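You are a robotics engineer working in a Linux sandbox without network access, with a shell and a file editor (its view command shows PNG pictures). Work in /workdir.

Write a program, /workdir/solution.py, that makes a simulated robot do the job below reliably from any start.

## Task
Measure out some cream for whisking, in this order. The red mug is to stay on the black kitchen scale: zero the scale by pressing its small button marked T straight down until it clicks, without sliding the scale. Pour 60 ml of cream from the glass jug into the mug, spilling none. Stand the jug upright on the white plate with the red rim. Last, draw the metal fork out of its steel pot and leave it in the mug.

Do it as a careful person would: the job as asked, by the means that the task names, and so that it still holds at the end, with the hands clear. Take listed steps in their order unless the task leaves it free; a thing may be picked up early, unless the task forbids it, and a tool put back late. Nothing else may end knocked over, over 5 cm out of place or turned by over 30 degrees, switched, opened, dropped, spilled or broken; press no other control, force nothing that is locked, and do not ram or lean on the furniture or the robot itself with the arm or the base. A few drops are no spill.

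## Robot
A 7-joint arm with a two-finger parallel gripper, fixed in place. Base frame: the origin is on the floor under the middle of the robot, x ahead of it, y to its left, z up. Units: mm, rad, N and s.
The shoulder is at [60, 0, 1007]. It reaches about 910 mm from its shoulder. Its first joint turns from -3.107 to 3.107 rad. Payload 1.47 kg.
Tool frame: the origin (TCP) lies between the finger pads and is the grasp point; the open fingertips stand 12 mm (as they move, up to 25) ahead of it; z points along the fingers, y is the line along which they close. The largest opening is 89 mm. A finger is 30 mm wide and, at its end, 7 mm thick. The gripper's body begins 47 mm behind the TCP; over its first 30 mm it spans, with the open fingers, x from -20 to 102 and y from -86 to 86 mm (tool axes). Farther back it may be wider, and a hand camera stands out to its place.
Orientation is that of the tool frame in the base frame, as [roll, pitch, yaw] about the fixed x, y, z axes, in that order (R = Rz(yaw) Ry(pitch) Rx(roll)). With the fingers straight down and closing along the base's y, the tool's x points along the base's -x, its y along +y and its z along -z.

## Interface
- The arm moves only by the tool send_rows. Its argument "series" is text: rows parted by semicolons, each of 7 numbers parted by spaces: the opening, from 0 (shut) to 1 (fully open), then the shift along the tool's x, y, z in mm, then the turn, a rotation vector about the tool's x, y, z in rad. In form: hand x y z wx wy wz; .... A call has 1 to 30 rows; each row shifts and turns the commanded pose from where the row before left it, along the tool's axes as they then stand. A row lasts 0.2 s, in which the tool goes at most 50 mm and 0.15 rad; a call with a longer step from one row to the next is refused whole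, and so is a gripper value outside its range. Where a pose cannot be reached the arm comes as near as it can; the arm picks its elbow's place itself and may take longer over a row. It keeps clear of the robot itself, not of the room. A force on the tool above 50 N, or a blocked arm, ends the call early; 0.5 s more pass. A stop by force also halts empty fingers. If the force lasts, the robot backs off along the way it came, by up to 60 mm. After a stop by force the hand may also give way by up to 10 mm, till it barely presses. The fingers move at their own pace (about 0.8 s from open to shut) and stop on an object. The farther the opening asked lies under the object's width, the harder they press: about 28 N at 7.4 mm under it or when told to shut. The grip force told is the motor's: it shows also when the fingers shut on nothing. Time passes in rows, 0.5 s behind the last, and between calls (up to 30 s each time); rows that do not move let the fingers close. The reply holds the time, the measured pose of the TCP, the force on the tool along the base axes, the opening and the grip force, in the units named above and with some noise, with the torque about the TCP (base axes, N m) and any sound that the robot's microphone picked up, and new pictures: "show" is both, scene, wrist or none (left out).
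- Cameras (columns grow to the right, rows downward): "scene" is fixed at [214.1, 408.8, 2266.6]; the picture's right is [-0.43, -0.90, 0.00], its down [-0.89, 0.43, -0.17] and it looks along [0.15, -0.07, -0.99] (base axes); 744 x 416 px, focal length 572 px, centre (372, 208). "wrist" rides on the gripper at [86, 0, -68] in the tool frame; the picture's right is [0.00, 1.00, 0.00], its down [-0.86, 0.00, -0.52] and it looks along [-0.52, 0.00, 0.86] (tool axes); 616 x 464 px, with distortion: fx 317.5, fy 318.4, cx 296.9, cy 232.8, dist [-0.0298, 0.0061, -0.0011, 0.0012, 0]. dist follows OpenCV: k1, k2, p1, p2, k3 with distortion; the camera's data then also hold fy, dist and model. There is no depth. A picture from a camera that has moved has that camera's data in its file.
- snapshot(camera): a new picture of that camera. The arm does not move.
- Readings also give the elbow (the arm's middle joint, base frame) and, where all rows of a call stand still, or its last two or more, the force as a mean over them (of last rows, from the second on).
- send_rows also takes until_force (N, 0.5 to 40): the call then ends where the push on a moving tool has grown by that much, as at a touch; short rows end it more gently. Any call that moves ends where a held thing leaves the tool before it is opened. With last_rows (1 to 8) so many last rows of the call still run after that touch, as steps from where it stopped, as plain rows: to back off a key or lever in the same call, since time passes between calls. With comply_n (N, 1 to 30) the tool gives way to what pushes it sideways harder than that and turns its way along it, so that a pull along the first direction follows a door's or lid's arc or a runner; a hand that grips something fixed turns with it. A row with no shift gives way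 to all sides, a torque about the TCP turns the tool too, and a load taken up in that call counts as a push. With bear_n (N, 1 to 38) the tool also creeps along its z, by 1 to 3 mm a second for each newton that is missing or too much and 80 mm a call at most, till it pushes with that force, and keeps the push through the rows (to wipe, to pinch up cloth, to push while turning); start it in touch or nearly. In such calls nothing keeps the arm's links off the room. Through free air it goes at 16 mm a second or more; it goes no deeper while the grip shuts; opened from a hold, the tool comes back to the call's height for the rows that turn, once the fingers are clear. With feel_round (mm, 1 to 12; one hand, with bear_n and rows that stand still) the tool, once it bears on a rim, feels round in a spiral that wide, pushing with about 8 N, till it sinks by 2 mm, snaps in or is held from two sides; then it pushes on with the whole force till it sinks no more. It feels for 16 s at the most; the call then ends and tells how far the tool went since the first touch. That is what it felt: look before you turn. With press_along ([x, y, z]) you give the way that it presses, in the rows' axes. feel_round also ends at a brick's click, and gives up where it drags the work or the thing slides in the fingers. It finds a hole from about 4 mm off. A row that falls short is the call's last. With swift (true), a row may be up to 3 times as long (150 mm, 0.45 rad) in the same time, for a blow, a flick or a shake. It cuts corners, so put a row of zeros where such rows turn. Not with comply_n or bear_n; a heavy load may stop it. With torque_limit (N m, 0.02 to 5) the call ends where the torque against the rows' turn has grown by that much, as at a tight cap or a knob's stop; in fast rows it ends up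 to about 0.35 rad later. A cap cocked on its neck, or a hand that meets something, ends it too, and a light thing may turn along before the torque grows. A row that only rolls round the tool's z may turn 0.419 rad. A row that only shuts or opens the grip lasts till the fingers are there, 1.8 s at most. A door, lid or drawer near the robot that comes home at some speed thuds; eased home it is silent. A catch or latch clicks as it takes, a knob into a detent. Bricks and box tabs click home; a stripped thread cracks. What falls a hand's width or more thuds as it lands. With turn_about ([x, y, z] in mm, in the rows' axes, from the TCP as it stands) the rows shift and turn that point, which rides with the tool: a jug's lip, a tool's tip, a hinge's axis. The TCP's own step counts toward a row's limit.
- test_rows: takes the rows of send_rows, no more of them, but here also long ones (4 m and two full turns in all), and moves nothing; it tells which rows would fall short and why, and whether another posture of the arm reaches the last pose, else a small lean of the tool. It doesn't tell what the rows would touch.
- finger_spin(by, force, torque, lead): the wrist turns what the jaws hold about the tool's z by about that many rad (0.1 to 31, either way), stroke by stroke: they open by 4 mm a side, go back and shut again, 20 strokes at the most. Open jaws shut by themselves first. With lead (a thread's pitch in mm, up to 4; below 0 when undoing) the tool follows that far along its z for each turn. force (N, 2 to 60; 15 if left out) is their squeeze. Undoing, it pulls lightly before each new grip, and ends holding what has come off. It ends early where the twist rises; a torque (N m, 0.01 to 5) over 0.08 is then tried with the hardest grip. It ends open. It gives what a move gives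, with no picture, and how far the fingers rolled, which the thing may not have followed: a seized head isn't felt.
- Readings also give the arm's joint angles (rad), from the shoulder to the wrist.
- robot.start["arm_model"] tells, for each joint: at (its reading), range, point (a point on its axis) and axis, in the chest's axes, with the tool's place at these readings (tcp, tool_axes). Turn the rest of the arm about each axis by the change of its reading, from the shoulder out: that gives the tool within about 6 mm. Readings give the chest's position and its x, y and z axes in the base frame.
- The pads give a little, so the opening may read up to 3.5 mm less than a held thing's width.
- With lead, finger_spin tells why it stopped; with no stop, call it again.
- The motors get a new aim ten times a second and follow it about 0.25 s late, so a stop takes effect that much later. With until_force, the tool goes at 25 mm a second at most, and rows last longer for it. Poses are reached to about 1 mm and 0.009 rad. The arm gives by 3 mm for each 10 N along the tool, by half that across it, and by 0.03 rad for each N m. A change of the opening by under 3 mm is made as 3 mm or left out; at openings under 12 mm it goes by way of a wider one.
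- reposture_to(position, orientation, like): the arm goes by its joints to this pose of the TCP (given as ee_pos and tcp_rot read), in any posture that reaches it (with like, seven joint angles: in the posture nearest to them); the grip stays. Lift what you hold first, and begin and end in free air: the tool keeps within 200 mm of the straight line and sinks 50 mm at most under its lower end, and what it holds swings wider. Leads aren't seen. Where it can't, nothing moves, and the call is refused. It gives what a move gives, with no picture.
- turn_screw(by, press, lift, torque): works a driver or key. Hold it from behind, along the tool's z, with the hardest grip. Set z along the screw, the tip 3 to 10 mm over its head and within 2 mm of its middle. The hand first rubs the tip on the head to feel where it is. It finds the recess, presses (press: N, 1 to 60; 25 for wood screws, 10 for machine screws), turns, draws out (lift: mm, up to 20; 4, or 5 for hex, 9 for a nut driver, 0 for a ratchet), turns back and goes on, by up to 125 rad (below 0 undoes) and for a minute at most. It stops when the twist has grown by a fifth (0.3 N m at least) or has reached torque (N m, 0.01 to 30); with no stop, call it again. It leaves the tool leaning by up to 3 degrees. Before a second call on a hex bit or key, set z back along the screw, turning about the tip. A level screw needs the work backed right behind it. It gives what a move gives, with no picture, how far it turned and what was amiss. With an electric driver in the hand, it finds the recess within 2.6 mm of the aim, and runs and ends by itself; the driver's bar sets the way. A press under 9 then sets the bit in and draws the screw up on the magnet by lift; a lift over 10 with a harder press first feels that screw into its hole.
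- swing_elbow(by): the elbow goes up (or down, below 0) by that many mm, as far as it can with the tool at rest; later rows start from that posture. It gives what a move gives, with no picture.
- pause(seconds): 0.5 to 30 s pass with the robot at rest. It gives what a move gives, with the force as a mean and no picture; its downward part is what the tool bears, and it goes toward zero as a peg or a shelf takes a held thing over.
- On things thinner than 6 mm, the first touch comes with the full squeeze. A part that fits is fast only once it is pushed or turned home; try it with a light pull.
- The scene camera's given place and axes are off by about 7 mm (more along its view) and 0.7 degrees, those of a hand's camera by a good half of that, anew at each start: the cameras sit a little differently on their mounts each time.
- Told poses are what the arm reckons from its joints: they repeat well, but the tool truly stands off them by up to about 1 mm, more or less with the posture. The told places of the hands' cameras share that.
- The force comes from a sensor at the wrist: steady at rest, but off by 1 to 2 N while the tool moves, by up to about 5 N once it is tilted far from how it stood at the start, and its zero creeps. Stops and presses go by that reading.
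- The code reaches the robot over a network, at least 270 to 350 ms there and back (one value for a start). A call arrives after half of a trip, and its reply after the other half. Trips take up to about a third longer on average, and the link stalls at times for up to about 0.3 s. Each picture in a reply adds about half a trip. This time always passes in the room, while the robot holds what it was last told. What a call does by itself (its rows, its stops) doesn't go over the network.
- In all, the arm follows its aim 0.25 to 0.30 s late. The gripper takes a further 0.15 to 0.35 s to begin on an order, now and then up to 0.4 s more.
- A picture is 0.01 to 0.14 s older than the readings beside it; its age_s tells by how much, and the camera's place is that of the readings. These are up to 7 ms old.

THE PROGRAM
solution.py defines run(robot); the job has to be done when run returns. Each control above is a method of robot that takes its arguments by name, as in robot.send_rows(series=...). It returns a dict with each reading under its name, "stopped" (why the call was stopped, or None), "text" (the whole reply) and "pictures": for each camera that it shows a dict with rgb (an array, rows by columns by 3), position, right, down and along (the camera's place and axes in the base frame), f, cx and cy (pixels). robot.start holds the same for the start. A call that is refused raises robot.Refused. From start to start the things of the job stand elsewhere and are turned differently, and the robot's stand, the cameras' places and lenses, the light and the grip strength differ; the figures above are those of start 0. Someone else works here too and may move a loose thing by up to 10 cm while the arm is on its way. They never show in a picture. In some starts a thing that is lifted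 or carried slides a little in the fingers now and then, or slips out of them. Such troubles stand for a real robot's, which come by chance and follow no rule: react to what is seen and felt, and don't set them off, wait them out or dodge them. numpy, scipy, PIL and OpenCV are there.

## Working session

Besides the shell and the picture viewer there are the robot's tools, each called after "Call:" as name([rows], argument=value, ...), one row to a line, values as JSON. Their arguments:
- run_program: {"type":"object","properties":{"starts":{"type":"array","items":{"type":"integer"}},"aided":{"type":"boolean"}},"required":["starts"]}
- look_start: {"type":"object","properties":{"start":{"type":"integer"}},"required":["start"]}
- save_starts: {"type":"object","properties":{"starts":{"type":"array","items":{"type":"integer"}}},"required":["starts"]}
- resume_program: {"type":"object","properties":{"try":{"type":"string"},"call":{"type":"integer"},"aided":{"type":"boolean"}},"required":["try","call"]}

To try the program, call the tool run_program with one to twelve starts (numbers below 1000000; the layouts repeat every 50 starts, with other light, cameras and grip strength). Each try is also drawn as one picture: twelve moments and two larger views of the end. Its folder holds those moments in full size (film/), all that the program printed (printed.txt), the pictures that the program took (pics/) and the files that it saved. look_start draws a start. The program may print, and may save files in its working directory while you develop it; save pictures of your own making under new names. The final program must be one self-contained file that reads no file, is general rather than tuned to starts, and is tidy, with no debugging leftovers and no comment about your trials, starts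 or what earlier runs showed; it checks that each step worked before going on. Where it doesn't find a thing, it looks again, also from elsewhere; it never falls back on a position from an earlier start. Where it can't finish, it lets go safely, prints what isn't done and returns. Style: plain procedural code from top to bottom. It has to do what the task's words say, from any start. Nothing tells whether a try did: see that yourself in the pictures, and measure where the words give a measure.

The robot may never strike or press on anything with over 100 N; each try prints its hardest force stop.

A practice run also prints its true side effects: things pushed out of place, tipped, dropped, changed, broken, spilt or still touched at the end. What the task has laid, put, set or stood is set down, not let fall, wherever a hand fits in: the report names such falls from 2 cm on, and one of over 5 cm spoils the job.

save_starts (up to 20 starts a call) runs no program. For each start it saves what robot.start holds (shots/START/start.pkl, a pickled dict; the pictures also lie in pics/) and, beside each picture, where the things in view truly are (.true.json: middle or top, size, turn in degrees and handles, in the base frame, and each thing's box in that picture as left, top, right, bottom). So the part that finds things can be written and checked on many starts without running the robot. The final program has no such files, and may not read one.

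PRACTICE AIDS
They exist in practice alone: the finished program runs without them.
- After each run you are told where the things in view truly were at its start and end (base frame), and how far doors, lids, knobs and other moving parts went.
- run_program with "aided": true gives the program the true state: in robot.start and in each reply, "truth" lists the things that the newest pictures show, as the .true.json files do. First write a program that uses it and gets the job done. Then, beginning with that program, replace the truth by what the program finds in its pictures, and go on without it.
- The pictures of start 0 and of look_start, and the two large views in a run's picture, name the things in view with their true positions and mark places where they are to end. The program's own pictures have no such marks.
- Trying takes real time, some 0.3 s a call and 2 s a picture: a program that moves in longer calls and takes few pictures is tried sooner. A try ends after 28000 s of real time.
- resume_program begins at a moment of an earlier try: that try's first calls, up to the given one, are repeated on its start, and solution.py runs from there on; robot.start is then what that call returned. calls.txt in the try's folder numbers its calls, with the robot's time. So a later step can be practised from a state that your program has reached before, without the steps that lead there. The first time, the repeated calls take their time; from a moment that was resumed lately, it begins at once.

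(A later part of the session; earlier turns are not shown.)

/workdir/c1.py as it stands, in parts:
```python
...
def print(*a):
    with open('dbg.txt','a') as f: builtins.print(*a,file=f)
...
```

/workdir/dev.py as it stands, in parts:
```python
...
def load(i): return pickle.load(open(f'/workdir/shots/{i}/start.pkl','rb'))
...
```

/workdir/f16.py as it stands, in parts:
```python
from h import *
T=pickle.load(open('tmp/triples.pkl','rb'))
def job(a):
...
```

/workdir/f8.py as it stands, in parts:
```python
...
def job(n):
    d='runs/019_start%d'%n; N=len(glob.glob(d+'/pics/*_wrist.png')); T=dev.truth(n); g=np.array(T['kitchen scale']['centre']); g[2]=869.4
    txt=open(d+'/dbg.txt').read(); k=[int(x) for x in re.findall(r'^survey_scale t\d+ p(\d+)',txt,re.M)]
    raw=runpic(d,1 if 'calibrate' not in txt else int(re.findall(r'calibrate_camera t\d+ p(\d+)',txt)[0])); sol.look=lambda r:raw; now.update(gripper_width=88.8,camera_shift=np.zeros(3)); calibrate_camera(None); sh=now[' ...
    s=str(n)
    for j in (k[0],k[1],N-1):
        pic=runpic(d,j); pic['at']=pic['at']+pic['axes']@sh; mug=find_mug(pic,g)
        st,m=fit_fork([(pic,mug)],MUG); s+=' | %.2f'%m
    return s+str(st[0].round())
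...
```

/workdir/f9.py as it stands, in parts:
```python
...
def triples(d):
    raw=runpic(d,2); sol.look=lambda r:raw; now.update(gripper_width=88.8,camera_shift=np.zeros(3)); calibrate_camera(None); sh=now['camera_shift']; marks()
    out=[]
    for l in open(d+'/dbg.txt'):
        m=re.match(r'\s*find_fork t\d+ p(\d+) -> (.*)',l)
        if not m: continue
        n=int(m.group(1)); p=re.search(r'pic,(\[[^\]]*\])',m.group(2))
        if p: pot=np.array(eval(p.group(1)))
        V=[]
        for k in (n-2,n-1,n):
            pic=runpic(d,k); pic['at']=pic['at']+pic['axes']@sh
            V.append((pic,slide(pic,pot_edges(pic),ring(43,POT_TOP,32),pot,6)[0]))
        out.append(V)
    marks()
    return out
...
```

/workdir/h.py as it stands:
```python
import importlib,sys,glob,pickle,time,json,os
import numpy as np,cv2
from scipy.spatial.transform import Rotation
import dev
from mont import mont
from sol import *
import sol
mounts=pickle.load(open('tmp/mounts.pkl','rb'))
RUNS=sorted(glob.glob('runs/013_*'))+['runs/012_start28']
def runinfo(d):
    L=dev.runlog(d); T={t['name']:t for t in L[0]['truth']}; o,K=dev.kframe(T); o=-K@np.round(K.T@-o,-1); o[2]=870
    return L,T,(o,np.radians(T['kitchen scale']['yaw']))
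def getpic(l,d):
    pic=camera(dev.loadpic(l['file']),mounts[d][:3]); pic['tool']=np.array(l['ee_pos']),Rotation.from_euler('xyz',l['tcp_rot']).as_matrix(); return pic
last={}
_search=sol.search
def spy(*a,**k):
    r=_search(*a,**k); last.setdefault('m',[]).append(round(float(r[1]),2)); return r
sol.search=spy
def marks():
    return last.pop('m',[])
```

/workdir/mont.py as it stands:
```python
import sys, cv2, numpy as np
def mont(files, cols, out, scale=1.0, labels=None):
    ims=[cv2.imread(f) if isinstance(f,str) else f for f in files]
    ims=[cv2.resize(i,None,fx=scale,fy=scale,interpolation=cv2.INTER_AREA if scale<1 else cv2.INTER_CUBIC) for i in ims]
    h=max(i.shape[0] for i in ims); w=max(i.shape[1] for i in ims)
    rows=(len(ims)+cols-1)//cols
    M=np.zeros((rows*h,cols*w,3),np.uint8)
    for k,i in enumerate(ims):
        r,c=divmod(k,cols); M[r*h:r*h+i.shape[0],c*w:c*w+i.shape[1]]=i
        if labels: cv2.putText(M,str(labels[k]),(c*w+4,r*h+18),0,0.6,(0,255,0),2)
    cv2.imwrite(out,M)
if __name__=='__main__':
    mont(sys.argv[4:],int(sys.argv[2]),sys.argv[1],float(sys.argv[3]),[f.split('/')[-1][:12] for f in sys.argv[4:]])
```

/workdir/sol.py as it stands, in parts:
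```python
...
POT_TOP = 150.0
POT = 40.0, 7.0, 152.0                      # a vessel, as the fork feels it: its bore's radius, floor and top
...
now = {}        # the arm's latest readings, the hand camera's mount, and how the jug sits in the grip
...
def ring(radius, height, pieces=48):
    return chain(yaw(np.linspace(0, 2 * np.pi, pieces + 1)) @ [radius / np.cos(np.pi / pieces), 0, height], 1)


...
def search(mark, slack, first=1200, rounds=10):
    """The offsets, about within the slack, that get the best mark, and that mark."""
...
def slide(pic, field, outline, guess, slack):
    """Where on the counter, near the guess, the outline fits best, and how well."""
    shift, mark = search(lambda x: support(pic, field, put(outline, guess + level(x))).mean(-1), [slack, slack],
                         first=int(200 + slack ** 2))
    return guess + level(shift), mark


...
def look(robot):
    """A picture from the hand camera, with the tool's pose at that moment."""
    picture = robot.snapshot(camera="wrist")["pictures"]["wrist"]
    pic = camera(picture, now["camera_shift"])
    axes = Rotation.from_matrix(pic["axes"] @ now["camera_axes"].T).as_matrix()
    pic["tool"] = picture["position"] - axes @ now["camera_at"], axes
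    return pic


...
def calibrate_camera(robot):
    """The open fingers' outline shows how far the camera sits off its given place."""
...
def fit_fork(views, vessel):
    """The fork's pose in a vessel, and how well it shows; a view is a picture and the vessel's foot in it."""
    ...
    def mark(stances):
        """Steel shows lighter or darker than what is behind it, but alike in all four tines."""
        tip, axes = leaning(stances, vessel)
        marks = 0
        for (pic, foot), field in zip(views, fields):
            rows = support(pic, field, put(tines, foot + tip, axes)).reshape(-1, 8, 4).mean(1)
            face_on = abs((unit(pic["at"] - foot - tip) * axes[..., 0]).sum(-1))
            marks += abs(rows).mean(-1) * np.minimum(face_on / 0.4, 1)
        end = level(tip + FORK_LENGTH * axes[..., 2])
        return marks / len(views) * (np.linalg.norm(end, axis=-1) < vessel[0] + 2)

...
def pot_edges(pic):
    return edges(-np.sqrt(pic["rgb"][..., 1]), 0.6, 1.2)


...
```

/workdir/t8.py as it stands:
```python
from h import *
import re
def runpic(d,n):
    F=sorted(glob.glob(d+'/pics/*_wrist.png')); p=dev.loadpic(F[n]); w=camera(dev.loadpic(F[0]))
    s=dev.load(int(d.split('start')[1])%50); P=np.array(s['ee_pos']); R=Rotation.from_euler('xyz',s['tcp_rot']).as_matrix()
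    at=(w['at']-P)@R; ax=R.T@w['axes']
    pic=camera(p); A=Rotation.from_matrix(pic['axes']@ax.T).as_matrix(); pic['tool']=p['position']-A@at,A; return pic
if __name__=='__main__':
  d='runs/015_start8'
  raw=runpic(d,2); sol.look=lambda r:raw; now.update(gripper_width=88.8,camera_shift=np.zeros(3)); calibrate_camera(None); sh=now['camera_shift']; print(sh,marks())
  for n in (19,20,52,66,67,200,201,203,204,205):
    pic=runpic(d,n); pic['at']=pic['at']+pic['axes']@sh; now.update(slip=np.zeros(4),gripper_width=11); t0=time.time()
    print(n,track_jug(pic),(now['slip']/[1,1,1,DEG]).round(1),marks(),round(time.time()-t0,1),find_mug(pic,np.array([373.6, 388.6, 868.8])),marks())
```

Call:
run_program(starts=[32,33,34,35,36,37,38,39,3,19,1,2], aided=true)

```text
start 32: the program ran to its end; ended at 113 s after 57 calls; force stops 0; side effects: none; picture: runs/024_start32/film.png
truly, at the start (base frame, mm): kitchen scale tare button middle [339.0, 275.0, 889.0], slid to -0.0 (shut 0.0, open 2.0); cream jug middle [107.0, 492.0, 935.0], turned 169.0 degrees; mug middle [387.0, 401.0, 934.0], turned 45.0 degrees; dessert plate middle [466.0, 129.0, 882.0], turned -77.0 degrees; fork middle [480.0, 613.0, 964.0], turned -101.0 degrees; kitchen scale middle [361.0, 375.0, 879.0], turned -45.0 degrees; wooden spoon middle [562.0, 513.0, 1028.0], turned -16.0 degrees
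truly, at the end (base frame, mm): kitchen scale tare button middle [339.0, 275.0, 889.0], slid to -0.0 (shut 0.0, open 2.0); cream jug middle [107.0, 492.0, 935.0], turned 169.0 degrees; mug middle [386.0, 397.0, 934.0], turned 46.0 degrees; dessert plate middle [466.0, 129.0, 882.0], turned -77.0 degrees; fork middle [382.0, 408.0, 975.0], turned 74.0 degrees; kitchen scale middle [361.0, 375.0, 879.0], turned -45.0 degrees; wooden spoon middle [562.0, 513.0, 1028.0], turned 122.0 degrees; wooden spatula middle [567.0, 553.0, 1029.0], turned 65.0 degrees; utensil pot middle [552.0, 523.0, 955.0], turned -45.0 degrees; utensil pot middle [481.0, 622.0, 945.0], turned -45.0 degrees
truly, parts that move: kitchen scale tare button slides from 0 (shut) to 2 (open) mm: -0 at the start, -0 to -0 on the way, -0 at the end
DROPPED at 75
All done.

start 33: the program ran to its end; ended at 119 s after 57 calls; force stops 0; side effects: none; picture: runs/024_start33/film.png
truly, at the start (base frame, mm): kitchen scale tare button middle [339.0, 275.0, 889.0], slid to -0.0 (shut 0.0, open 2.0); cream jug middle [156.0, 482.0, 935.0], turned -84.0 degrees; mug middle [387.0, 401.0, 934.0], turned 45.0 degrees; dessert plate middle [489.0, 151.0, 882.0], turned 90.0 degrees; fork middle [480.0, 614.0, 964.0], turned -101.0 degrees; kitchen scale middle [361.0, 375.0, 879.0], turned -45.0 degrees
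truly, at the end (base frame, mm): kitchen scale tare button middle [339.0, 275.0, 889.0], slid to -0.0 (shut 0.0, open 2.0); cream jug middle [156.0, 482.0, 935.0], turned -84.0 degrees; mug middle [389.0, 404.0, 934.0], turned 45.0 degrees; dessert plate middle [489.0, 151.0, 882.0], turned 90.0 degrees; fork middle [367.0, 363.0, 973.0], turned -107.0 degrees; kitchen scale middle [361.0, 375.0, 879.0], turned -45.0 degrees; wooden spoon middle [562.0, 513.0, 1028.0], turned 122.0 degrees; wooden spatula middle [567.0, 553.0, 1029.0], turned 65.0 degrees; utensil pot middle [552.0, 523.0, 955.0], turned -45.0 degrees; utensil pot middle [481.0, 622.0, 945.0], turned -46.0 degrees
truly, parts that move: kitchen scale tare button slides from 0 (shut) to 2 (open) mm: -0 at the start, -0 to -0 on the way, -0 at the end
DROPPED at 60
All done.

start 34: the program ran to its end; ended at 159 s after 79 calls; force stops 0; side effects: none; picture: runs/024_start34/film.png
truly, at the start (base frame, mm): kitchen scale tare button middle [374.0, 310.0, 889.0], slid to -0.0 (shut 0.0, open 2.0); cream jug middle [240.0, 567.0, 935.0], turned -152.0 degrees; mug middle [422.0, 436.0, 934.0], turned 45.0 degrees; dessert plate middle [502.0, 218.0, 882.0], turned -38.0 degrees; fork middle [516.0, 649.0, 964.0], turned -101.0 degrees; kitchen scale middle [396.0, 410.0, 879.0], turned -45.0 degrees; dishwasher program dial middle [249.0, 291.0, 752.0], turned to 0.0 degrees (shut 0.0, open 240.0)
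truly, at the end (base frame, mm): kitchen scale tare button middle [374.0, 310.0, 889.0], slid to -0.0 (shut 0.0, open 2.0); cream jug middle [240.0, 567.0, 935.0], turned -152.0 degrees; mug middle [422.0, 436.0, 934.0], turned 45.0 degrees; dessert plate middle [502.0, 218.0, 882.0], turned -38.0 degrees; fork middle [400.0, 395.0, 973.0], turned -108.0 degrees; kitchen scale middle [396.0, 410.0, 879.0], turned -45.0 degrees; wooden spoon middle [597.0, 548.0, 1028.0], turned 121.0 degrees; wooden spatula middle [603.0, 589.0, 1029.0], turned 65.0 degrees; utensil pot middle [587.0, 558.0, 955.0], turned -45.0 degrees; utensil pot middle [517.0, 656.0, 945.0], turned -47.0 degrees
truly, parts that move: kitchen scale tare button slides from 0 (shut) to 2 (open) mm: -0 at the start, -0 to -0 on the way, -0 at the end; dishwasher program dial turns from 0 (shut) to 240 (open) degrees: 0 at the start, 0 to 0 on the way, 0 at the end
DROPPED at 70
the fork was badly held and is back in its pot
All done.

start 35: the program ran to its end; ended at 111 s after 57 calls; force stops 0; side effects: none; picture: runs/024_start35/film.png
truly, at the start (base frame, mm): kitchen scale tare button middle [339.0, 275.0, 889.0], slid to -0.0 (shut 0.0, open 2.0); cream jug middle [259.0, 569.0, 935.0], turned -165.0 degrees; mug middle [387.0, 401.0, 934.0], turned 45.0 degrees; dessert plate middle [584.0, 249.0, 882.0], turned -153.0 degrees; fork middle [480.0, 613.0, 964.0], turned -101.0 degrees; kitchen scale middle [361.0, 375.0, 879.0], turned -45.0 degrees; wooden spoon middle [562.0, 513.0, 1028.0], turned -16.0 degrees
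truly, at the end (base frame, mm): kitchen scale tare button middle [339.0, 275.0, 889.0], slid to -0.0 (shut 0.0, open 2.0); cream jug middle [259.0, 569.0, 935.0], turned -165.0 degrees; mug middle [387.0, 401.0, 934.0], turned 45.0 degrees; dessert plate middle [584.0, 249.0, 882.0], turned -153.0 degrees; fork middle [365.0, 359.0, 973.0], turned -107.0 degrees; kitchen scale middle [361.0, 375.0, 879.0], turned -45.0 degrees; wooden spoon middle [562.0, 513.0, 1028.0], turned 122.0 degrees; wooden spatula middle [567.0, 553.0, 1029.0], turned 65.0 degrees; utensil pot middle [552.0, 523.0, 955.0], turned -45.0 degrees; utensil pot middle [481.0, 622.0, 945.0], turned -45.0 degrees
truly, parts that move: kitchen scale tare button slides from 0 (shut) to 2 (open) mm: -0 at the start, -0 to -0 on the way, -0 at the end
DROPPED at 95
All done.

start 36: the program ran to its end; ended at 115 s after 57 calls; force stops 0; side effects: none; picture: runs/024_start36/film.png
truly, at the start (base frame, mm): kitchen scale tare button middle [339.0, 275.0, 889.0], slid to -0.0 (shut 0.0, open 2.0); cream jug middle [200.0, 523.0, 935.0], turned 148.0 degrees; mug middle [387.0, 401.0, 934.0], turned 45.0 degrees; dessert plate middle [485.0, 153.0, 882.0], turned 145.0 degrees; fork middle [480.0, 613.0, 964.0], turned -101.0 degrees; kitchen scale middle [361.0, 375.0, 879.0], turned -45.0 degrees
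truly, at the end (base frame, mm): kitchen scale tare button middle [339.0, 275.0, 889.0], slid to -0.0 (shut 0.0, open 2.0); cream jug middle [200.0, 523.0, 935.0], turned 148.0 degrees; mug middle [389.0, 403.0, 934.0], turned 44.0 degrees; dessert plate middle [485.0, 153.0, 882.0], turned 145.0 degrees; fork middle [366.0, 362.0, 973.0], turned -107.0 degrees; kitchen scale middle [361.0, 375.0, 879.0], turned -45.0 degrees; wooden spoon middle [562.0, 513.0, 1028.0], turned 122.0 degrees; wooden spatula middle [567.0, 553.0, 1029.0], turned 65.0 degrees; utensil pot middle [552.0, 523.0, 955.0], turned -45.0 degrees; utensil pot middle [482.0, 623.0, 945.0], turned -45.0 degrees
truly, parts that move: kitchen scale tare button slides from 0 (shut) to 2 (open) mm: -0 at the start, -0 to -0 on the way, -0 at the end
DROPPED at 85
All done.

start 37: the program ran to its end; ended at 111 s after 57 calls; force stops 0; side effects: none; picture: runs/024_start37/film.png
truly, at the start (base frame, mm): kitchen scale tare button middle [374.0, 310.0, 889.0], slid to -0.0 (shut 0.0, open 2.0); cream jug middle [156.0, 483.0, 935.0], turned 72.0 degrees; mug middle [422.0, 436.0, 934.0], turned 45.0 degrees; dessert plate middle [586.0, 240.0, 882.0], turned -141.0 degrees; fork middle [516.0, 649.0, 964.0], turned -101.0 degrees; kitchen scale middle [396.0, 410.0, 879.0], turned -45.0 degrees
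truly, at the end (base frame, mm): kitchen scale tare button middle [374.0, 310.0, 889.0], slid to -0.0 (shut 0.0, open 2.0); cream jug middle [156.0, 483.0, 935.0], turned 72.0 degrees; mug middle [423.0, 438.0, 934.0], turned 45.0 degrees; dessert plate middle [586.0, 240.0, 882.0], turned -141.0 degrees; fork middle [401.0, 397.0, 973.0], turned -107.0 degrees; kitchen scale middle [396.0, 410.0, 879.0], turned -45.0 degrees; wooden spoon middle [620.0, 554.0, 1023.0], turned 7.0 degrees; wooden spatula middle [602.0, 589.0, 1029.0], turned 64.0 degrees; utensil pot middle [587.0, 558.0, 955.0], turned -45.0 degrees; utensil pot middle [519.0, 658.0, 945.0], turned -47.0 degrees
truly, parts that move: kitchen scale tare button slides from 0 (shut) to 2 (open) mm: -0 at the start, -0 to -0 on the way, -0 at the end
DROPPED at 95
All done.

start 38: the program ran to its end; ended at 160 s after 78 calls; force stops 1, the hardest at 50 N; side effects: none; picture: runs/024_start38/film.png
truly, at the start (base frame, mm): kitchen scale tare button middle [374.0, 240.0, 889.0], slid to -0.0 (shut 0.0, open 2.0); cream jug middle [262.0, 479.0, 935.0], turned -54.0 degrees; mug middle [422.0, 366.0, 934.0], turned 45.0 degrees; dessert plate middle [546.0, 109.0, 882.0], turned 153.0 degrees; fork middle [516.0, 578.0, 964.0], turned -101.0 degrees; kitchen scale middle [396.0, 339.0, 879.0], turned -45.0 degrees
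truly, at the end (base frame, mm): kitchen scale tare button middle [374.0, 240.0, 889.0], slid to -0.0 (shut 0.0, open 2.0); cream jug middle [262.0, 479.0, 935.0], turned -54.0 degrees; mug middle [422.0, 366.0, 934.0], turned 45.0 degrees; dessert plate middle [546.0, 109.0, 882.0], turned 153.0 degrees; fork middle [401.0, 324.0, 973.0], turned -107.0 degrees; kitchen scale middle [396.0, 339.0, 879.0], turned -45.0 degrees; wooden spoon middle [597.0, 478.0, 1028.0], turned 120.0 degrees; wooden spatula middle [603.0, 518.0, 1029.0], turned 65.0 degrees; utensil pot middle [587.0, 488.0, 955.0], turned -45.0 degrees; utensil pot middle [516.0, 587.0, 945.0], turned -45.0 degrees
truly, parts that move: kitchen scale tare button slides from 0 (shut) to 2 (open) mm: -0 at the start, -0 to -0 on the way, -0 at the end
DROPPED at 110
a pose is out of reach
All done.

start 39: the program ran to its end; ended at 203 s after 96 calls; force stops 0; side effects: none; picture: runs/024_start39/film.png
truly, at the start (base frame, mm): kitchen scale tare button middle [339.0, 204.0, 889.0], slid to -0.0 (shut 0.0, open 2.0); cream jug middle [181.0, 459.0, 935.0], turned -165.0 degrees; mug middle [387.0, 330.0, 934.0], turned 45.0 degrees; dessert plate middle [499.0, 143.0, 882.0], turned 130.0 degrees; fork middle [480.0, 543.0, 964.0], turned -101.0 degrees; kitchen scale middle [361.0, 304.0, 879.0], turned -45.0 degrees; wooden spoon middle [562.0, 443.0, 1028.0], turned -16.0 degrees
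truly, at the end (base frame, mm): kitchen scale tare button middle [339.0, 204.0, 889.0], slid to -0.0 (shut 0.0, open 2.0); cream jug middle [181.0, 459.0, 935.0], turned -165.0 degrees; mug middle [380.0, 300.0, 934.0], turned 38.0 degrees; dessert plate middle [499.0, 143.0, 882.0], turned 130.0 degrees; fork middle [373.0, 315.0, 978.0], turned 75.0 degrees; kitchen scale middle [361.0, 304.0, 879.0], turned -45.0 degrees; wooden spoon middle [562.0, 439.0, 1028.0], turned 118.0 degrees; wooden spatula middle [566.0, 480.0, 1029.0], turned 66.0 degrees; utensil pot middle [552.0, 449.0, 955.0], turned -43.0 degrees; utensil pot middle [471.0, 538.0, 945.0], turned -42.0 degrees
truly, parts that move: kitchen scale tare button slides from 0 (shut) to 2 (open) mm: -0 at the start, -0 to -0 on the way, -0 at the end
DROPPED at 130
the hand was stopped on its way
the fork is not to be seen in its pot
the hand was stopped on its way
CUT

start 3: the program ran to its end; ended at 108 s after 57 calls; force stops 0; side effects: none; picture: runs/024_start3/film.png
truly, at the start (base frame, mm): kitchen scale tare button middle [374.0, 169.0, 889.0], slid to -0.0 (shut 0.0, open 2.0); cream jug middle [323.0, 505.0, 935.0], turned -79.0 degrees; mug middle [422.0, 295.0, 934.0], turned 45.0 degrees; dessert plate middle [506.0, 56.0, 882.0], turned 58.0 degrees; fork middle [516.0, 508.0, 964.0], turned -101.0 degrees; kitchen scale middle [396.0, 269.0, 879.0], turned -45.0 degrees; wooden spoon middle [597.0, 407.0, 1028.0], turned -16.0 degrees; copper saucepan middle [544.0, 615.0, 1422.0], turned -135.0 degrees; wooden spatula middle [603.0, 447.0, 1029.0], turned 65.0 degrees
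truly, at the end (base frame, mm): kitchen scale tare button middle [374.0, 169.0, 889.0], slid to -0.0 (shut 0.0, open 2.0); cream jug middle [323.0, 505.0, 935.0], turned -79.0 degrees; mug middle [422.0, 295.0, 934.0], turned 45.0 degrees; dessert plate middle [506.0, 56.0, 882.0], turned 58.0 degrees; fork middle [400.0, 254.0, 973.0], turned -108.0 degrees; kitchen scale middle [396.0, 269.0, 879.0], turned -45.0 degrees; wooden spoon middle [597.0, 407.0, 1028.0], turned 122.0 degrees; wooden spatula middle [603.0, 447.0, 1029.0], turned 65.0 degrees; utensil pot middle [587.0, 417.0, 955.0], turned -45.0 degrees; utensil pot middle [516.0, 516.0, 945.0], turned -45.0 degrees
truly, parts that move: kitchen scale tare button slides from 0 (shut) to 2 (open) mm: -0 at the start, -0 to -0 on the way, -0 at the end
DROPPED at 80
All done.

start 19: the program ran to its end; ended at 109 s after 58 calls; force stops 0; side effects: none; picture: runs/024_start19/film.png
truly, at the start (base frame, mm): kitchen scale tare button middle [339.0, 275.0, 889.0], slid to -0.0 (shut 0.0, open 2.0); cream jug middle [91.0, 474.0, 935.0], turned 64.0 degrees; mug middle [387.0, 401.0, 934.0], turned 45.0 degrees; dessert plate middle [555.0, 210.0, 882.0], turned -83.0 degrees; fork middle [480.0, 613.0, 964.0], turned -101.0 degrees; kitchen scale middle [361.0, 375.0, 879.0], turned -45.0 degrees; wooden spoon middle [562.0, 513.0, 1028.0], turned -16.0 degrees
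truly, at the end (base frame, mm): kitchen scale tare button middle [339.0, 275.0, 889.0], slid to -0.0 (shut 0.0, open 2.0); cream jug middle [91.0, 474.0, 935.0], turned 64.0 degrees; mug middle [386.0, 399.0, 934.0], turned 45.0 degrees; dessert plate middle [555.0, 210.0, 882.0], turned -83.0 degrees; fork middle [382.0, 414.0, 973.0], turned 73.0 degrees; kitchen scale middle [361.0, 375.0, 879.0], turned -45.0 degrees; wooden spoon middle [562.0, 513.0, 1028.0], turned 120.0 degrees; wooden spatula middle [567.0, 553.0, 1029.0], turned 65.0 degrees; utensil pot middle [552.0, 523.0, 955.0], turned -45.0 degrees; utensil pot middle [482.0, 622.0, 945.0], turned -46.0 degrees
truly, parts that move: kitchen scale tare button slides from 0 (shut) to 2 (open) mm: -0 at the start, -0 to -0 on the way, -0 at the end
DROPPED at 85
All done.

start 1: the program ran to its end; ended at 200 s after 92 calls; force stops 0; side effects: none; picture: runs/024_start1/film.png
truly, at the start (base frame, mm): kitchen scale tare button middle [409.0, 204.0, 889.0], slid to -0.0 (shut 0.0, open 2.0); cream jug middle [207.0, 372.0, 935.0], turned 6.0 degrees; mug middle [458.0, 330.0, 934.0], turned 45.0 degrees; dessert plate middle [674.0, 225.0, 882.0], turned -134.0 degrees; fork middle [551.0, 543.0, 964.0], turned -101.0 degrees; kitchen scale middle [431.0, 304.0, 879.0], turned -45.0 degrees
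truly, at the end (base frame, mm): kitchen scale tare button middle [409.0, 204.0, 889.0], slid to -0.0 (shut 0.0, open 2.0); cream jug middle [207.0, 372.0, 935.0], turned 6.0 degrees; mug middle [457.0, 330.0, 934.0], turned 45.0 degrees; dessert plate middle [674.0, 225.0, 882.0], turned -134.0 degrees; fork middle [454.0, 342.0, 979.0], turned 74.0 degrees; kitchen scale middle [431.0, 304.0, 879.0], turned -45.0 degrees; wooden spoon middle [638.0, 440.0, 1028.0], turned 121.0 degrees; wooden spatula middle [647.0, 479.0, 1029.0], turned 60.0 degrees; utensil pot middle [629.0, 450.0, 955.0], turned -49.0 degrees; utensil pot middle [552.0, 551.0, 945.0], turned -45.0 degrees; copper saucepan middle [580.0, 650.0, 1422.0], turned -135.0 degrees
truly, parts that move: kitchen scale tare button slides from 0 (shut) to 2 (open) mm: -0 at the start, -0 to -0 on the way, -0 at the end
DROPPED at 100
the hand was stopped on its way
the hand was stopped on its way
the hand was stopped on its way
CUT

start 2: the program ran to its end; ended at 78 s after 40 calls; force stops 0; side effects: none; picture: runs/024_start2/film.png
truly, at the start (base frame, mm): kitchen scale tare button middle [374.0, 240.0, 889.0], slid to -0.0 (shut 0.0, open 2.0); cream jug middle [192.0, 456.0, 935.0], turned 145.0 degrees; mug middle [422.0, 365.0, 934.0], turned 45.0 degrees; dessert plate middle [644.0, 204.0, 882.0], turned -27.0 degrees; fork middle [516.0, 578.0, 964.0], turned -101.0 degrees; kitchen scale middle [396.0, 339.0, 879.0], turned -45.0 degrees; wooden spoon middle [597.0, 478.0, 1028.0], turned -16.0 degrees; wooden spatula middle [603.0, 518.0, 1029.0], turned 65.0 degrees; utensil pot middle [516.0, 587.0, 945.0], turned -45.0 degrees
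truly, at the end (base frame, mm): kitchen scale tare button middle [374.0, 240.0, 889.0], slid to -0.0 (shut 0.0, open 2.0); cream jug middle [192.0, 456.0, 935.0], turned 145.0 degrees; mug middle [423.0, 367.0, 934.0], turned 45.0 degrees; dessert plate middle [644.0, 204.0, 882.0], turned -27.0 degrees; fork middle [401.0, 326.0, 973.0], turned -108.0 degrees; kitchen scale middle [396.0, 339.0, 879.0], turned -45.0 degrees; wooden spoon middle [597.0, 478.0, 1028.0], turned 120.0 degrees; wooden spatula middle [603.0, 518.0, 1029.0], turned 65.0 degrees; utensil pot middle [587.0, 488.0, 955.0], turned -45.0 degrees; utensil pot middle [521.0, 587.0, 945.0], turned -47.0 degrees
truly, parts that move: kitchen scale tare button slides from 0 (shut) to 2 (open) mm: -0 at the start, -0 to -0 on the way, -0 at the end
All done.
```

```bash
cd /workdir; for s in 2 38 39 1 34; do echo "=== $s"; grep -v "spot_scale\|read_display\|find_mug\|calibrate\|find_scale\|survey\|find_fork\|let_go\|File\|    " runs/024_start$s/dbg.txt | cut -c1-190 | head -30; done; for s in 32 33 35 36 37 3 19; do grep "fit_fork" runs/024_start$s/dbg.txt | sed -n 2p | cut -c1-140; done
```

```text
=== 2
  fit_fork t25 p9 -> tip [-9.0, -46.0, 186.0] down [0.18, 0.25, -0.95] across [0.97, -0.18, 0.14] [0.45, 0.43, 0.42, 0.19, 0.37] cpu4.4
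 fork_grip t25 p9 -> ([507.9, 544.1, 1049.0],M) tilt 26  
 track_fork t42 p10 -> None tip [-7.7, -0.1, -1.1] swing 3 [0.76] cpu0.8
draw_fork t45 p10 -> 7.560  cpu7.2
 track_fork t45 p11 -> None tip [-5.0, -0.2, -1.9] swing 5 [0.64] cpu0.8
 track_fork t50 p12 -> None tip [-2.0, 0.0, -1.6] swing 7 [0.68] cpu1.1
  # call 31 [388.2, 286.2, 1056.5] [-0.1, 0.0, 0.7]  stopped in row 20: the force on the tool changed by as much as was ask
 stand_fork t67 p12 -> True  
put_fork_in_mug t67 p12 -> None  cpu2.1
 fit_fork t76 p15 -> tip [-28.0, -87.0, 175.0] down [0.23, 0.6, -0.76] across [-0.97, 0.17, -0.16] [0.35, 0.89, 0.92, 0.92, 0.74] cpu1.2
fork_is_in_mug t76 p15 -> (True,[410.6, 357.1, 869.0])  cpu2.2
=== 38
  fit_fork t24 p9 -> tip [-9.0, -56.0, 183.0] down [0.08, 0.49, -0.87] across [0.99, -0.15, 0.01] [0.44, 0.44, 0.48, 0.2, 0.33] cpu4.5
 fork_grip t24 p9 -> ([506.8, 532.8, 1047.6],M) tilt 30  
 track_fork t40 p10 -> None tip [-0.6, 0.0, 4.2] swing 0 [0.74] cpu1.5
draw_fork t46 p10 -> !! Trouble DROPPED at 110  cpu6.8
  fit_fork t63 p14 -> tip [53.0, -11.0, 182.0] down [-0.47, 0.09, -0.88] across [-0.21, -0.98, 0.01] [0.67, 0.71, 0.71, 0.72, 0.5] cpu4.2
 fork_grip t63 p14 -> ([566.8, 575.5, 1047.6],M) tilt 72  
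 track_fork t86 p15 -> None tip [3.1, 0.0, 0.6] swing 101  
draw_fork t88 p15 -> !! Trouble a pose is out of reach  cpu5.3
 # call 45 [528.6, 618.1, 1201.8] [-8.2, -9.5, -14.8]  stopped in row 2: the force on the tool changed by as much as was aske
 # call 46 [529.8, 616.9, 1194.0] [-0.4, -0.2, 0.0] thud 
  # call 48 [508.3, 434.9, 1348.5] [-0.3, 0.1, -1.1]  the force on the tool passed its limit at 50 N (the readings are from 
  fit_fork t109 p19 -> tip [-18.0, -54.0, 184.0] down [0.16, 0.47, -0.87] across [0.96, -0.27, 0.03] [0.4, 0.49, 0.5, 0.2, 0.36] cpu5.1
 fork_grip t109 p19 -> ([498.4, 535.1, 1047.6],M) tilt 30  
 track_fork t127 p20 -> None tip [3.1, 0.1, 1.1] swing 1 [0.75] cpu1.0
draw_fork t130 p20 -> 7.557  cpu7.6
 track_fork t130 p21 -> None tip [3.5, -0.1, -0.3] swing 1 [0.67] cpu0.8
 track_fork t135 p22 -> None tip [2.4, -0.0, 2.0] swing 1 [0.68] cpu0.7
  # call 69 [386.5, 277.8, 1057.8] [0.0, 0.0, -0.5]  stopped in row 18: the force on the tool changed by as much as was ask
 stand_fork t151 p22 -> True  
put_fork_in_mug t151 p22 -> None  cpu1.7
 fit_fork t159 p25 -> tip [-26.0, -85.0, 180.0] down [0.2, 0.6, -0.78] across [0.97, -0.21, 0.1] [0.4, 0.95, 0.95, 0.96, 0.75] cpu1.2
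fork_is_in_mug t159 p25 -> (True,[409.1, 352.6, 868.8])  cpu2.0
=== 39
  fit_fork t25 p9 -> tip [-10.0, -53.0, 188.0] down [0.1, 0.22, -0.97] across [0.99, -0.07, 0.09] [0.36, 0.41, 0.41, 0.19, 0.32] cpu5.1
 fork_grip t25 p9 -> ([471.2, 502.1, 1048.3],M) tilt 25  
 track_fork t44 p10 -> None tip [3.0, 0.3, 1.0] swing 9 [0.69] cpu1.0
draw_fork t50 p10 -> !! Trouble DROPPED at 130  cpu6.8
  fit_fork t69 p14 -> tip [41.0, -30.0, 189.0] down [-0.33, 0.22, -0.92] across [-0.34, 0.88, 0.34] [0.27, 0.3, 0.29, 0.19, 0.27] cpu3.9
 fork_grip t69 p14 -> ([518.2, 526.5, 1048.3],M) tilt 62  
 # call 39 [501.5, 518.7, 1057.8] [-1.1, 0.5, 1.2]  stopped in row 6: the force on the tool changed by as much as was aske
draw_fork t78 p14 -> !! Trouble the hand was stopped on its way  cpu5.4
  fit_fork t98 p18 -> tip [31.0, -34.0, 190.0] down [-0.29, 0.25, -0.93] across [0.28, -0.9, -0.33] [0.25, 0.25, 0.26, 0.18, 0.26] cpu3.1
draw_fork t98 p18 -> !! Trouble the fork is not to be seen in its pot  cpu4.4
  fit_fork t119 p22 -> tip [43.0, -29.0, 196.0] down [-0.25, 0.21, -0.94] across [-0.03, 0.97, 0.22] [0.25, 0.29, 0.28, 0.18, 0.27] cpu3.2
 fork_grip t119 p22 -> ([519.4, 529.0, 1048.3],M) tilt 61  
 # call 64 [515.7, 528.3, 1050.3] [-0.3, 0.1, 0.1]  stopped in row 7: the force on the tool changed by as much as was aske
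draw_fork t128 p22 -> !! Trouble the hand was stopped on its way  cpu4.4
  fit_fork t147 p26 -> tip [37.0, -32.0, 196.0] down [-0.12, 0.26, -0.96] across [-0.11, 0.95, 0.28] [0.27, 0.31, 0.29, 0.25, 0.28] cpu3.3
 fork_grip t147 p26 -> ([515.6, 527.1, 1048.3],M) tilt 62  
 track_fork t169 p27 -> None tip [15.8, -0.0, -7.0] swing 66  
draw_fork t172 p27 -> 7.553  cpu4.6
 track_fork t172 p28 -> None tip [15.8, -0.0, -7.0] swing 66  
 track_fork t176 p29 -> None tip [15.8, -0.0, -7.0] swing 66  
  # call 89 [395.0, 382.3, 1048.2] [-0.5, 0.3, 0.2]  stopped in row 15: the force on the tool changed by as much as was ask
 stand_fork t191 p29 -> True  
put_fork_in_mug t191 p29 -> None  
<run_path>._Cut
  cpu0.7
fork_is_in_mug t200 p30 -> !! _Cut Traceback (most recent call last):
<run_path>._Cut
  cpu0.7
=== 1
  fit_fork t27 p9 -> tip [-9.0, -53.0, 181.0] down [0.11, 0.47, -0.88] across [0.99, -0.12, 0.05] [0.33, 0.45, 0.49, 0.2, 0.2] cpu4.8
 fork_grip t27 p9 -> ([543.4, 500.4, 1047.5],M) tilt 29  
draw_fork t46 p9 -> !! Trouble DROPPED at 100  cpu6.8
  fit_fork t63 p13 -> tip [46.0, -28.0, 183.0] down [-0.39, 0.29, -0.87] across [0.47, 0.88, 0.09] [0.66, 0.88, 0.87, 0.81, 0.63] cpu3.9
 fork_grip t63 p13 -> ([596.1, 525.4, 1047.5],M) tilt 60  
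 # call 37 [592.5, 526.9, 1051.6] [0.2, 1.3, 0.8]  stopped in row 7: the force on the tool changed by as much as was aske
draw_fork t74 p13 -> !! Trouble the hand was stopped on its way  cpu4.9
  fit_fork t94 p17 -> tip [45.0, -28.0, 183.0] down [-0.36, 0.28, -0.89] across [0.46, 0.88, 0.1] [0.8, 0.85, 0.85, 0.82, 0.64] cpu3.6
 fork_grip t94 p17 -> ([596.0, 525.3, 1047.5],M) tilt 60  
 # call 51 [592.6, 525.9, 1049.2] [0.3, 0.3, 0.0]  stopped in row 7: the force on the tool changed by as much as was aske
draw_fork t105 p17 -> !! Trouble the hand was stopped on its way  cpu4.6
  fit_fork t126 p21 -> tip [48.0, -29.0, 186.0] down [-0.41, 0.29, -0.86] across [0.48, 0.87, 0.07] [0.77, 0.87, 0.87, 0.81, 0.64] cpu3.4
 fork_grip t126 p21 -> ([597.6, 524.9, 1047.5],M) tilt 60  
 # call 65 [594.8, 526.8, 1048.9] [0.4, 1.9, 0.3]  stopped in row 7: the force on the tool changed by as much as was aske
draw_fork t136 p21 -> !! Trouble the hand was stopped on its way  cpu4.7
  fit_fork t158 p25 -> tip [45.0, -28.0, 182.0] down [-0.36, 0.29, -0.89] across [0.48, 0.87, 0.09] [0.82, 0.82, 0.87, 0.84, 0.5] cpu3.3
 fork_grip t158 p25 -> ([596.1, 525.1, 1047.5],M) tilt 60  
 track_fork t180 p26 -> None tip [3.8, 0.0, -0.3] swing 85  
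draw_fork t183 p26 -> 7.559  cpu4.7
 track_fork t183 p27 -> None tip [3.8, 0.0, -0.3] swing 85  
 track_fork t186 p28 -> None tip [3.8, 0.0, -0.3] swing 85  
  # call 90 [467.5, 390.2, 1064.4] [-0.2, 0.0, -0.6]  stopped in row 11: the force on the tool changed by as much as was ask
  # call 91 [467.5, 390.7, 1064.0] [0.2, 0.4, -0.3]  stopped in row 4: the force on the tool changed by as much as was aske
 stand_fork t198 p28 -> !! _Cut Traceback (most recent call last):
<run_path>._Cut
  
put_fork_in_mug t198 p28 -> !! _Cut Traceback (most recent call last):
<run_path>._Cut
  
=== 34
  fit_fork t24 p9 -> tip [-9.0, -53.0, 177.0] down [0.06, 0.48, -0.88] across [1.0, -0.08, 0.02] [0.44, 0.48, 0.47, 0.35, 0.37] cpu4.2
 fork_grip t24 p9 -> ([506.7, 604.6, 1047.3],M) tilt 31  
draw_fork t43 p9 -> !! Trouble DROPPED at 70  cpu5.1
  fit_fork t60 p13 -> tip [-48.0, 28.0, 182.0] down [0.42, -0.24, -0.87] across [-0.5, -0.86, -0.01] [0.38, 0.51, 0.52, 0.5, 0.41] cpu4.6
 fork_grip t60 p13 -> ([469.6, 685.6, 1047.3],M) tilt 67  
  # call 41 [502.0, 613.7, 1061.1] [-0.1, 0.1, 0.7]  stopped in row 10: the force on the tool changed by as much as was ask
  # call 42 [502.2, 613.8, 1060.8] [0.2, 0.1, 0.7]  stopped in row 4: the force on the tool changed by as much as was aske
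 stand_fork t88 p13 -> True  
draw_fork t88 p13 -> !! Trouble the fork was badly held and is back in its pot  cpu5.8
  fit_fork t107 p17 -> tip [-19.0, -30.0, 198.0] down [0.29, 0.06, -0.96] across [-0.47, -0.86, -0.2] [0.24, 0.22, 0.22, 0.21, 0.3] cpu3.7
 fork_grip t107 p17 -> ([501.1, 630.1, 1047.3],M) tilt 47  
 track_fork t127 p18 -> None tip [10.0, -0.0, -17.2] swing 30  
draw_fork t129 p18 -> 7.557  cpu5.2
 track_fork t129 p19 -> None tip [10.0, -0.0, -17.2] swing 30  
 track_fork t133 p20 -> None tip [10.0, -0.0, -17.2] swing 30  
  # call 69 [389.0, 361.1, 1051.1] [-0.3, -0.2, 0.6]  stopped in row 12: the force on the tool changed by as much as was ask
  # call 70 [388.8, 360.7, 1049.6] [-0.2, 0.3, -0.2]  stopped in row 4: the force on the tool changed by as much as was aske
 stand_fork t149 p20 -> True  
put_fork_in_mug t149 p20 -> None  
 fit_fork t158 p23 -> tip [-30.0, -87.0, 185.0] down [0.21, 0.59, -0.78] across [0.92, -0.4, -0.05] [0.25, 0.93, 0.95, 0.95, 0.6] cpu1.2
fork_is_in_mug t158 p23 -> (True,[409.2, 424.7, 868.2])  cpu2.1
  fit_fork t61 p13 -> tip [7.0, 51.0, 186.0] down [-0.06, -0.4, -0.91] across [-0.98, 0.19, -0.02] [0.59, 0.69, 0.69, 0.2, 0.54] cpu4.4
  fit_fork t64 p13 -> tip [-18.0, -39.0, 209.0] down [0.01, 0.11, -0.99] across [1.0, 0.07, 0.02] [0.61, 0.56, 0.42, 0.23, 0.22] cpu5.6
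  fit_fork t61 p13 -> tip [-16.0, -43.0, 207.0] down [0.01, 0.09, -1.0] across [1.0, 0.02, 0.02] [0.68, 0.7, 0.67, 0.19, 0.48] cpu3.7
  fit_fork t62 p13 -> tip [-9.0, -49.0, 201.0] down [0.05, 0.21, -0.98] across [0.99, -0.13, 0.03] [0.6, 0.6, 0.56, 0.45, 0.31] cpu3.8
  fit_fork t60 p13 -> tip [-4.0, -52.0, 197.0] down [-0.0, 0.27, -0.96] across [0.99, -0.14, -0.04] [0.55, 0.56, 0.56, 0.47, 0.38] cpu4.1
  fit_fork t58 p13 -> tip [-15.0, -40.0, 204.0] down [0.03, 0.13, -0.99] across [1.0, -0.05, 0.02] [0.67, 0.67, 0.65, 0.19, 0.41] cpu4.4
  fit_fork t59 p13 -> tip [42.0, 39.0, 183.0] down [-0.35, -0.34, -0.87] across [-0.69, 0.73, -0.01] [0.52, 0.83, 0.86, 0.83, 0.7] cpu4.0
```

```bash
cd /workdir; cat > f17.py <<'E'
from t8 import *
def triples(d):
    txt=open(d+'/dbg.txt').read(); k=int(re.findall(r'calibrate_camera t\d+ p(\d+)',txt)[0])
    raw=runpic(d,k); sol.look=lambda r:raw; now.update(gripper_width=88.8,camera_shift=np.zeros(3)); calibrate_camera(None); sh=now['camera_shift']
    out=[]
    for l in txt.splitlines():
        m=re.match(r'\s*find_fork t\d+ p(\d+) -> (.*)',l)
        if not m: continue
        n=int(m.group(1)); p=re.search(r'^\((\[[^\]]*\])',m.group(2))
        if p: pot=np.array(eval(p.group(1)))
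        V=[]
        for k in (n-2,n-1,n):
            pic=runpic(d,k); pic['at']=pic['at']+pic['axes']@sh; pic['rgb']=np.uint8(pic['rgb'])
            V.append((pic,slide({**pic,'rgb':np.float32(pic['rgb'])},pot_edges({'rgb':np.float32(pic['rgb'])}),ring(43,POT_TOP,32),pot,6)[0]))
        out.append(V)
    return out
if __name__=='__main__':
    T={}
    for d in sorted(glob.glob('runs/02[34]_*')): T[d[5:].replace('start','')]=triples(d)
    for s,v in pickle.load(open('tmp/triples.pkl','rb')).items(): T['022_%d'%s]=[[({**p,'rgb':np.uint8(p['rgb'])},f) for p,f in V] for V in v]
    pickle.dump(T,open('tmp/triples2.pkl','wb'))
E
python f17.py
python - <<'E'
s=open('/workdir/sol.py').read()
def rep(a,b):
    global s
    assert s.count(a)==1,(a,s.count(a)); s=s.replace(a,b)
rep("marks += abs(rows).mean(-1) * np.minimum(face_on / 0.4, 1)","marks += (abs(rows).mean(-1) - 0.2) * np.minimum(face_on / 0.4, 1)")
open('/workdir/sol.py','w').write(s)
E
cat > f18.py <<'E'
from h import *
T=pickle.load(open('tmp/triples2.pkl','rb'))
def job(a):
    s,i=a; V=[({**p,'rgb':np.float32(p['rgb'])},f) for p,f in T[s][i]]; (tip,ax),m=fit_fork(V,POT); return '%s %d tip %s lean %.0f down %s across %.0f %s'%(s,i,tip.round(),np.degrees(np.arccos(-ax[2,2])),ax[:2,2].round(2),np.degrees(np.arctan2(ax[0,1],-ax[1,1]))%180,marks()[1::2])
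if __name__=='__main__':
    from multiprocessing import Pool
    J=[(s,0) for s in T if s.startswith('024')]+[('022_23',1),('022_28',1),('023_34',1),('023_34',2),('024_39',1),('024_34',2),('023_37',2),('023_37',3),('023_39',2),('023_39',3)]
    print('\n'.join(Pool(2).map(job,J)))
E
OMP_NUM_THREADS=1 python f18.py
```

```text
024_1 0 tip [ -9. -53. 181.] lean 29 down [0.11 0.48] across 82 [0.15, 0.33, 0.35, 0.35, 0.17]
024_19 0 tip [-10. -56. 183.] lean 26 down [0.09 0.43] across 83 [0.29, 0.33, 0.34, -0.0, 0.23]
024_2 0 tip [ -9. -55. 183.] lean 25 down [0.09 0.41] across 83 [0.24, 0.27, 0.28, -0.0, 0.22]
024_3 0 tip [ -9. -54. 177.] lean 28 down [0.08 0.47] across 85 [0.27, 0.33, 0.32, -0.0, 0.14]
024_32 0 tip [-10. -53. 180.] lean 29 down [0.16 0.45] across 78 [0.2, 0.29, 0.32, -0.0, 0.14]
024_33 0 tip [ -9. -53. 181.] lean 29 down [0.1  0.48] across 80 [0.22, 0.35, 0.33, -0.0, 0.26]
024_34 0 tip [ -9. -53. 177.] lean 28 down [0.06 0.46] across 84 [0.33, 0.32, 0.33, 0.21, 0.13]
024_35 0 tip [-10. -56. 185.] lean 26 down [0.08 0.44] across 81 [0.22, 0.29, 0.31, 0.3, 0.17]
024_36 0 tip [ -9. -53. 181.] lean 29 down [0.1  0.48] across 81 [0.27, 0.27, 0.33, 0.01, 0.25]
024_37 0 tip [-10. -56. 184.] lean 27 down [0.09 0.44] across 80 [0.33, 0.34, 0.31, -0.0, 0.14]
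024_38 0 tip [ -9. -46. 186.] lean 16 down [0.17 0.22] across 78 [0.3, 0.28, 0.29, -0.0, 0.23]
024_39 0 tip [-10. -55. 183.] lean 28 down [0.07 0.46] across 83 [0.18, 0.28, 0.26, 0.27, 0.17]
022_23 1 tip [-28. -17. 209.] lean 5 down [ 0.03 -0.07] across 9 [0.19, 0.21, -0.0, -0.0, 0.13]
022_28 1 tip [ -4. -48. 200.] lean 11 down [0.05 0.19] across 161 [0.15, 0.14, 0.16, -0.0, 0.09]
023_34 1 tip [-20. -39. 208.] lean 10 down [-0.06  0.17] across 125 [0.22, 0.26, 0.06, -0.0, 0.25]
023_34 2 tip [ -6. -32. 207.] lean 1 down [-0.02 -0.01] across 157 [0.26, 0.18, 0.04, -0.0, 0.16]
024_39 1 tip [ 43. -33. 188.] lean 25 down [-0.37  0.2 ] across 109 [0.1, 0.12, 0.12, -0.0, 0.07]
024_34 2 tip [-18. -36. 195.] lean 17 down [0.23 0.19] across 149 [0.09, 0.09, 0.04, -0.0, 0.12]
023_37 2 tip [ 31.   4. 205.] lean 9 down [ 0.13 -0.07] across 36 [-0.0, -0.0, -0.0, -0.0, -0.0]
023_37 3 tip [-46. -25. 181.] lean 27 down [0.39 0.24] across 112 [-0.0, -0.0, 0.01, -0.0, -0.0]
023_39 2 tip [ 35.   7. 204.] lean 7 down [ 0.04 -0.12] across 54 [-0.0, -0.0, -0.0, -0.0, -0.0]
023_39 3 tip [-25.  34. 196.] lean 6 down [ 0.11 -0.  ] across 3 [-0.0, 0.02, -0.0, -0.0, 0.01]
```

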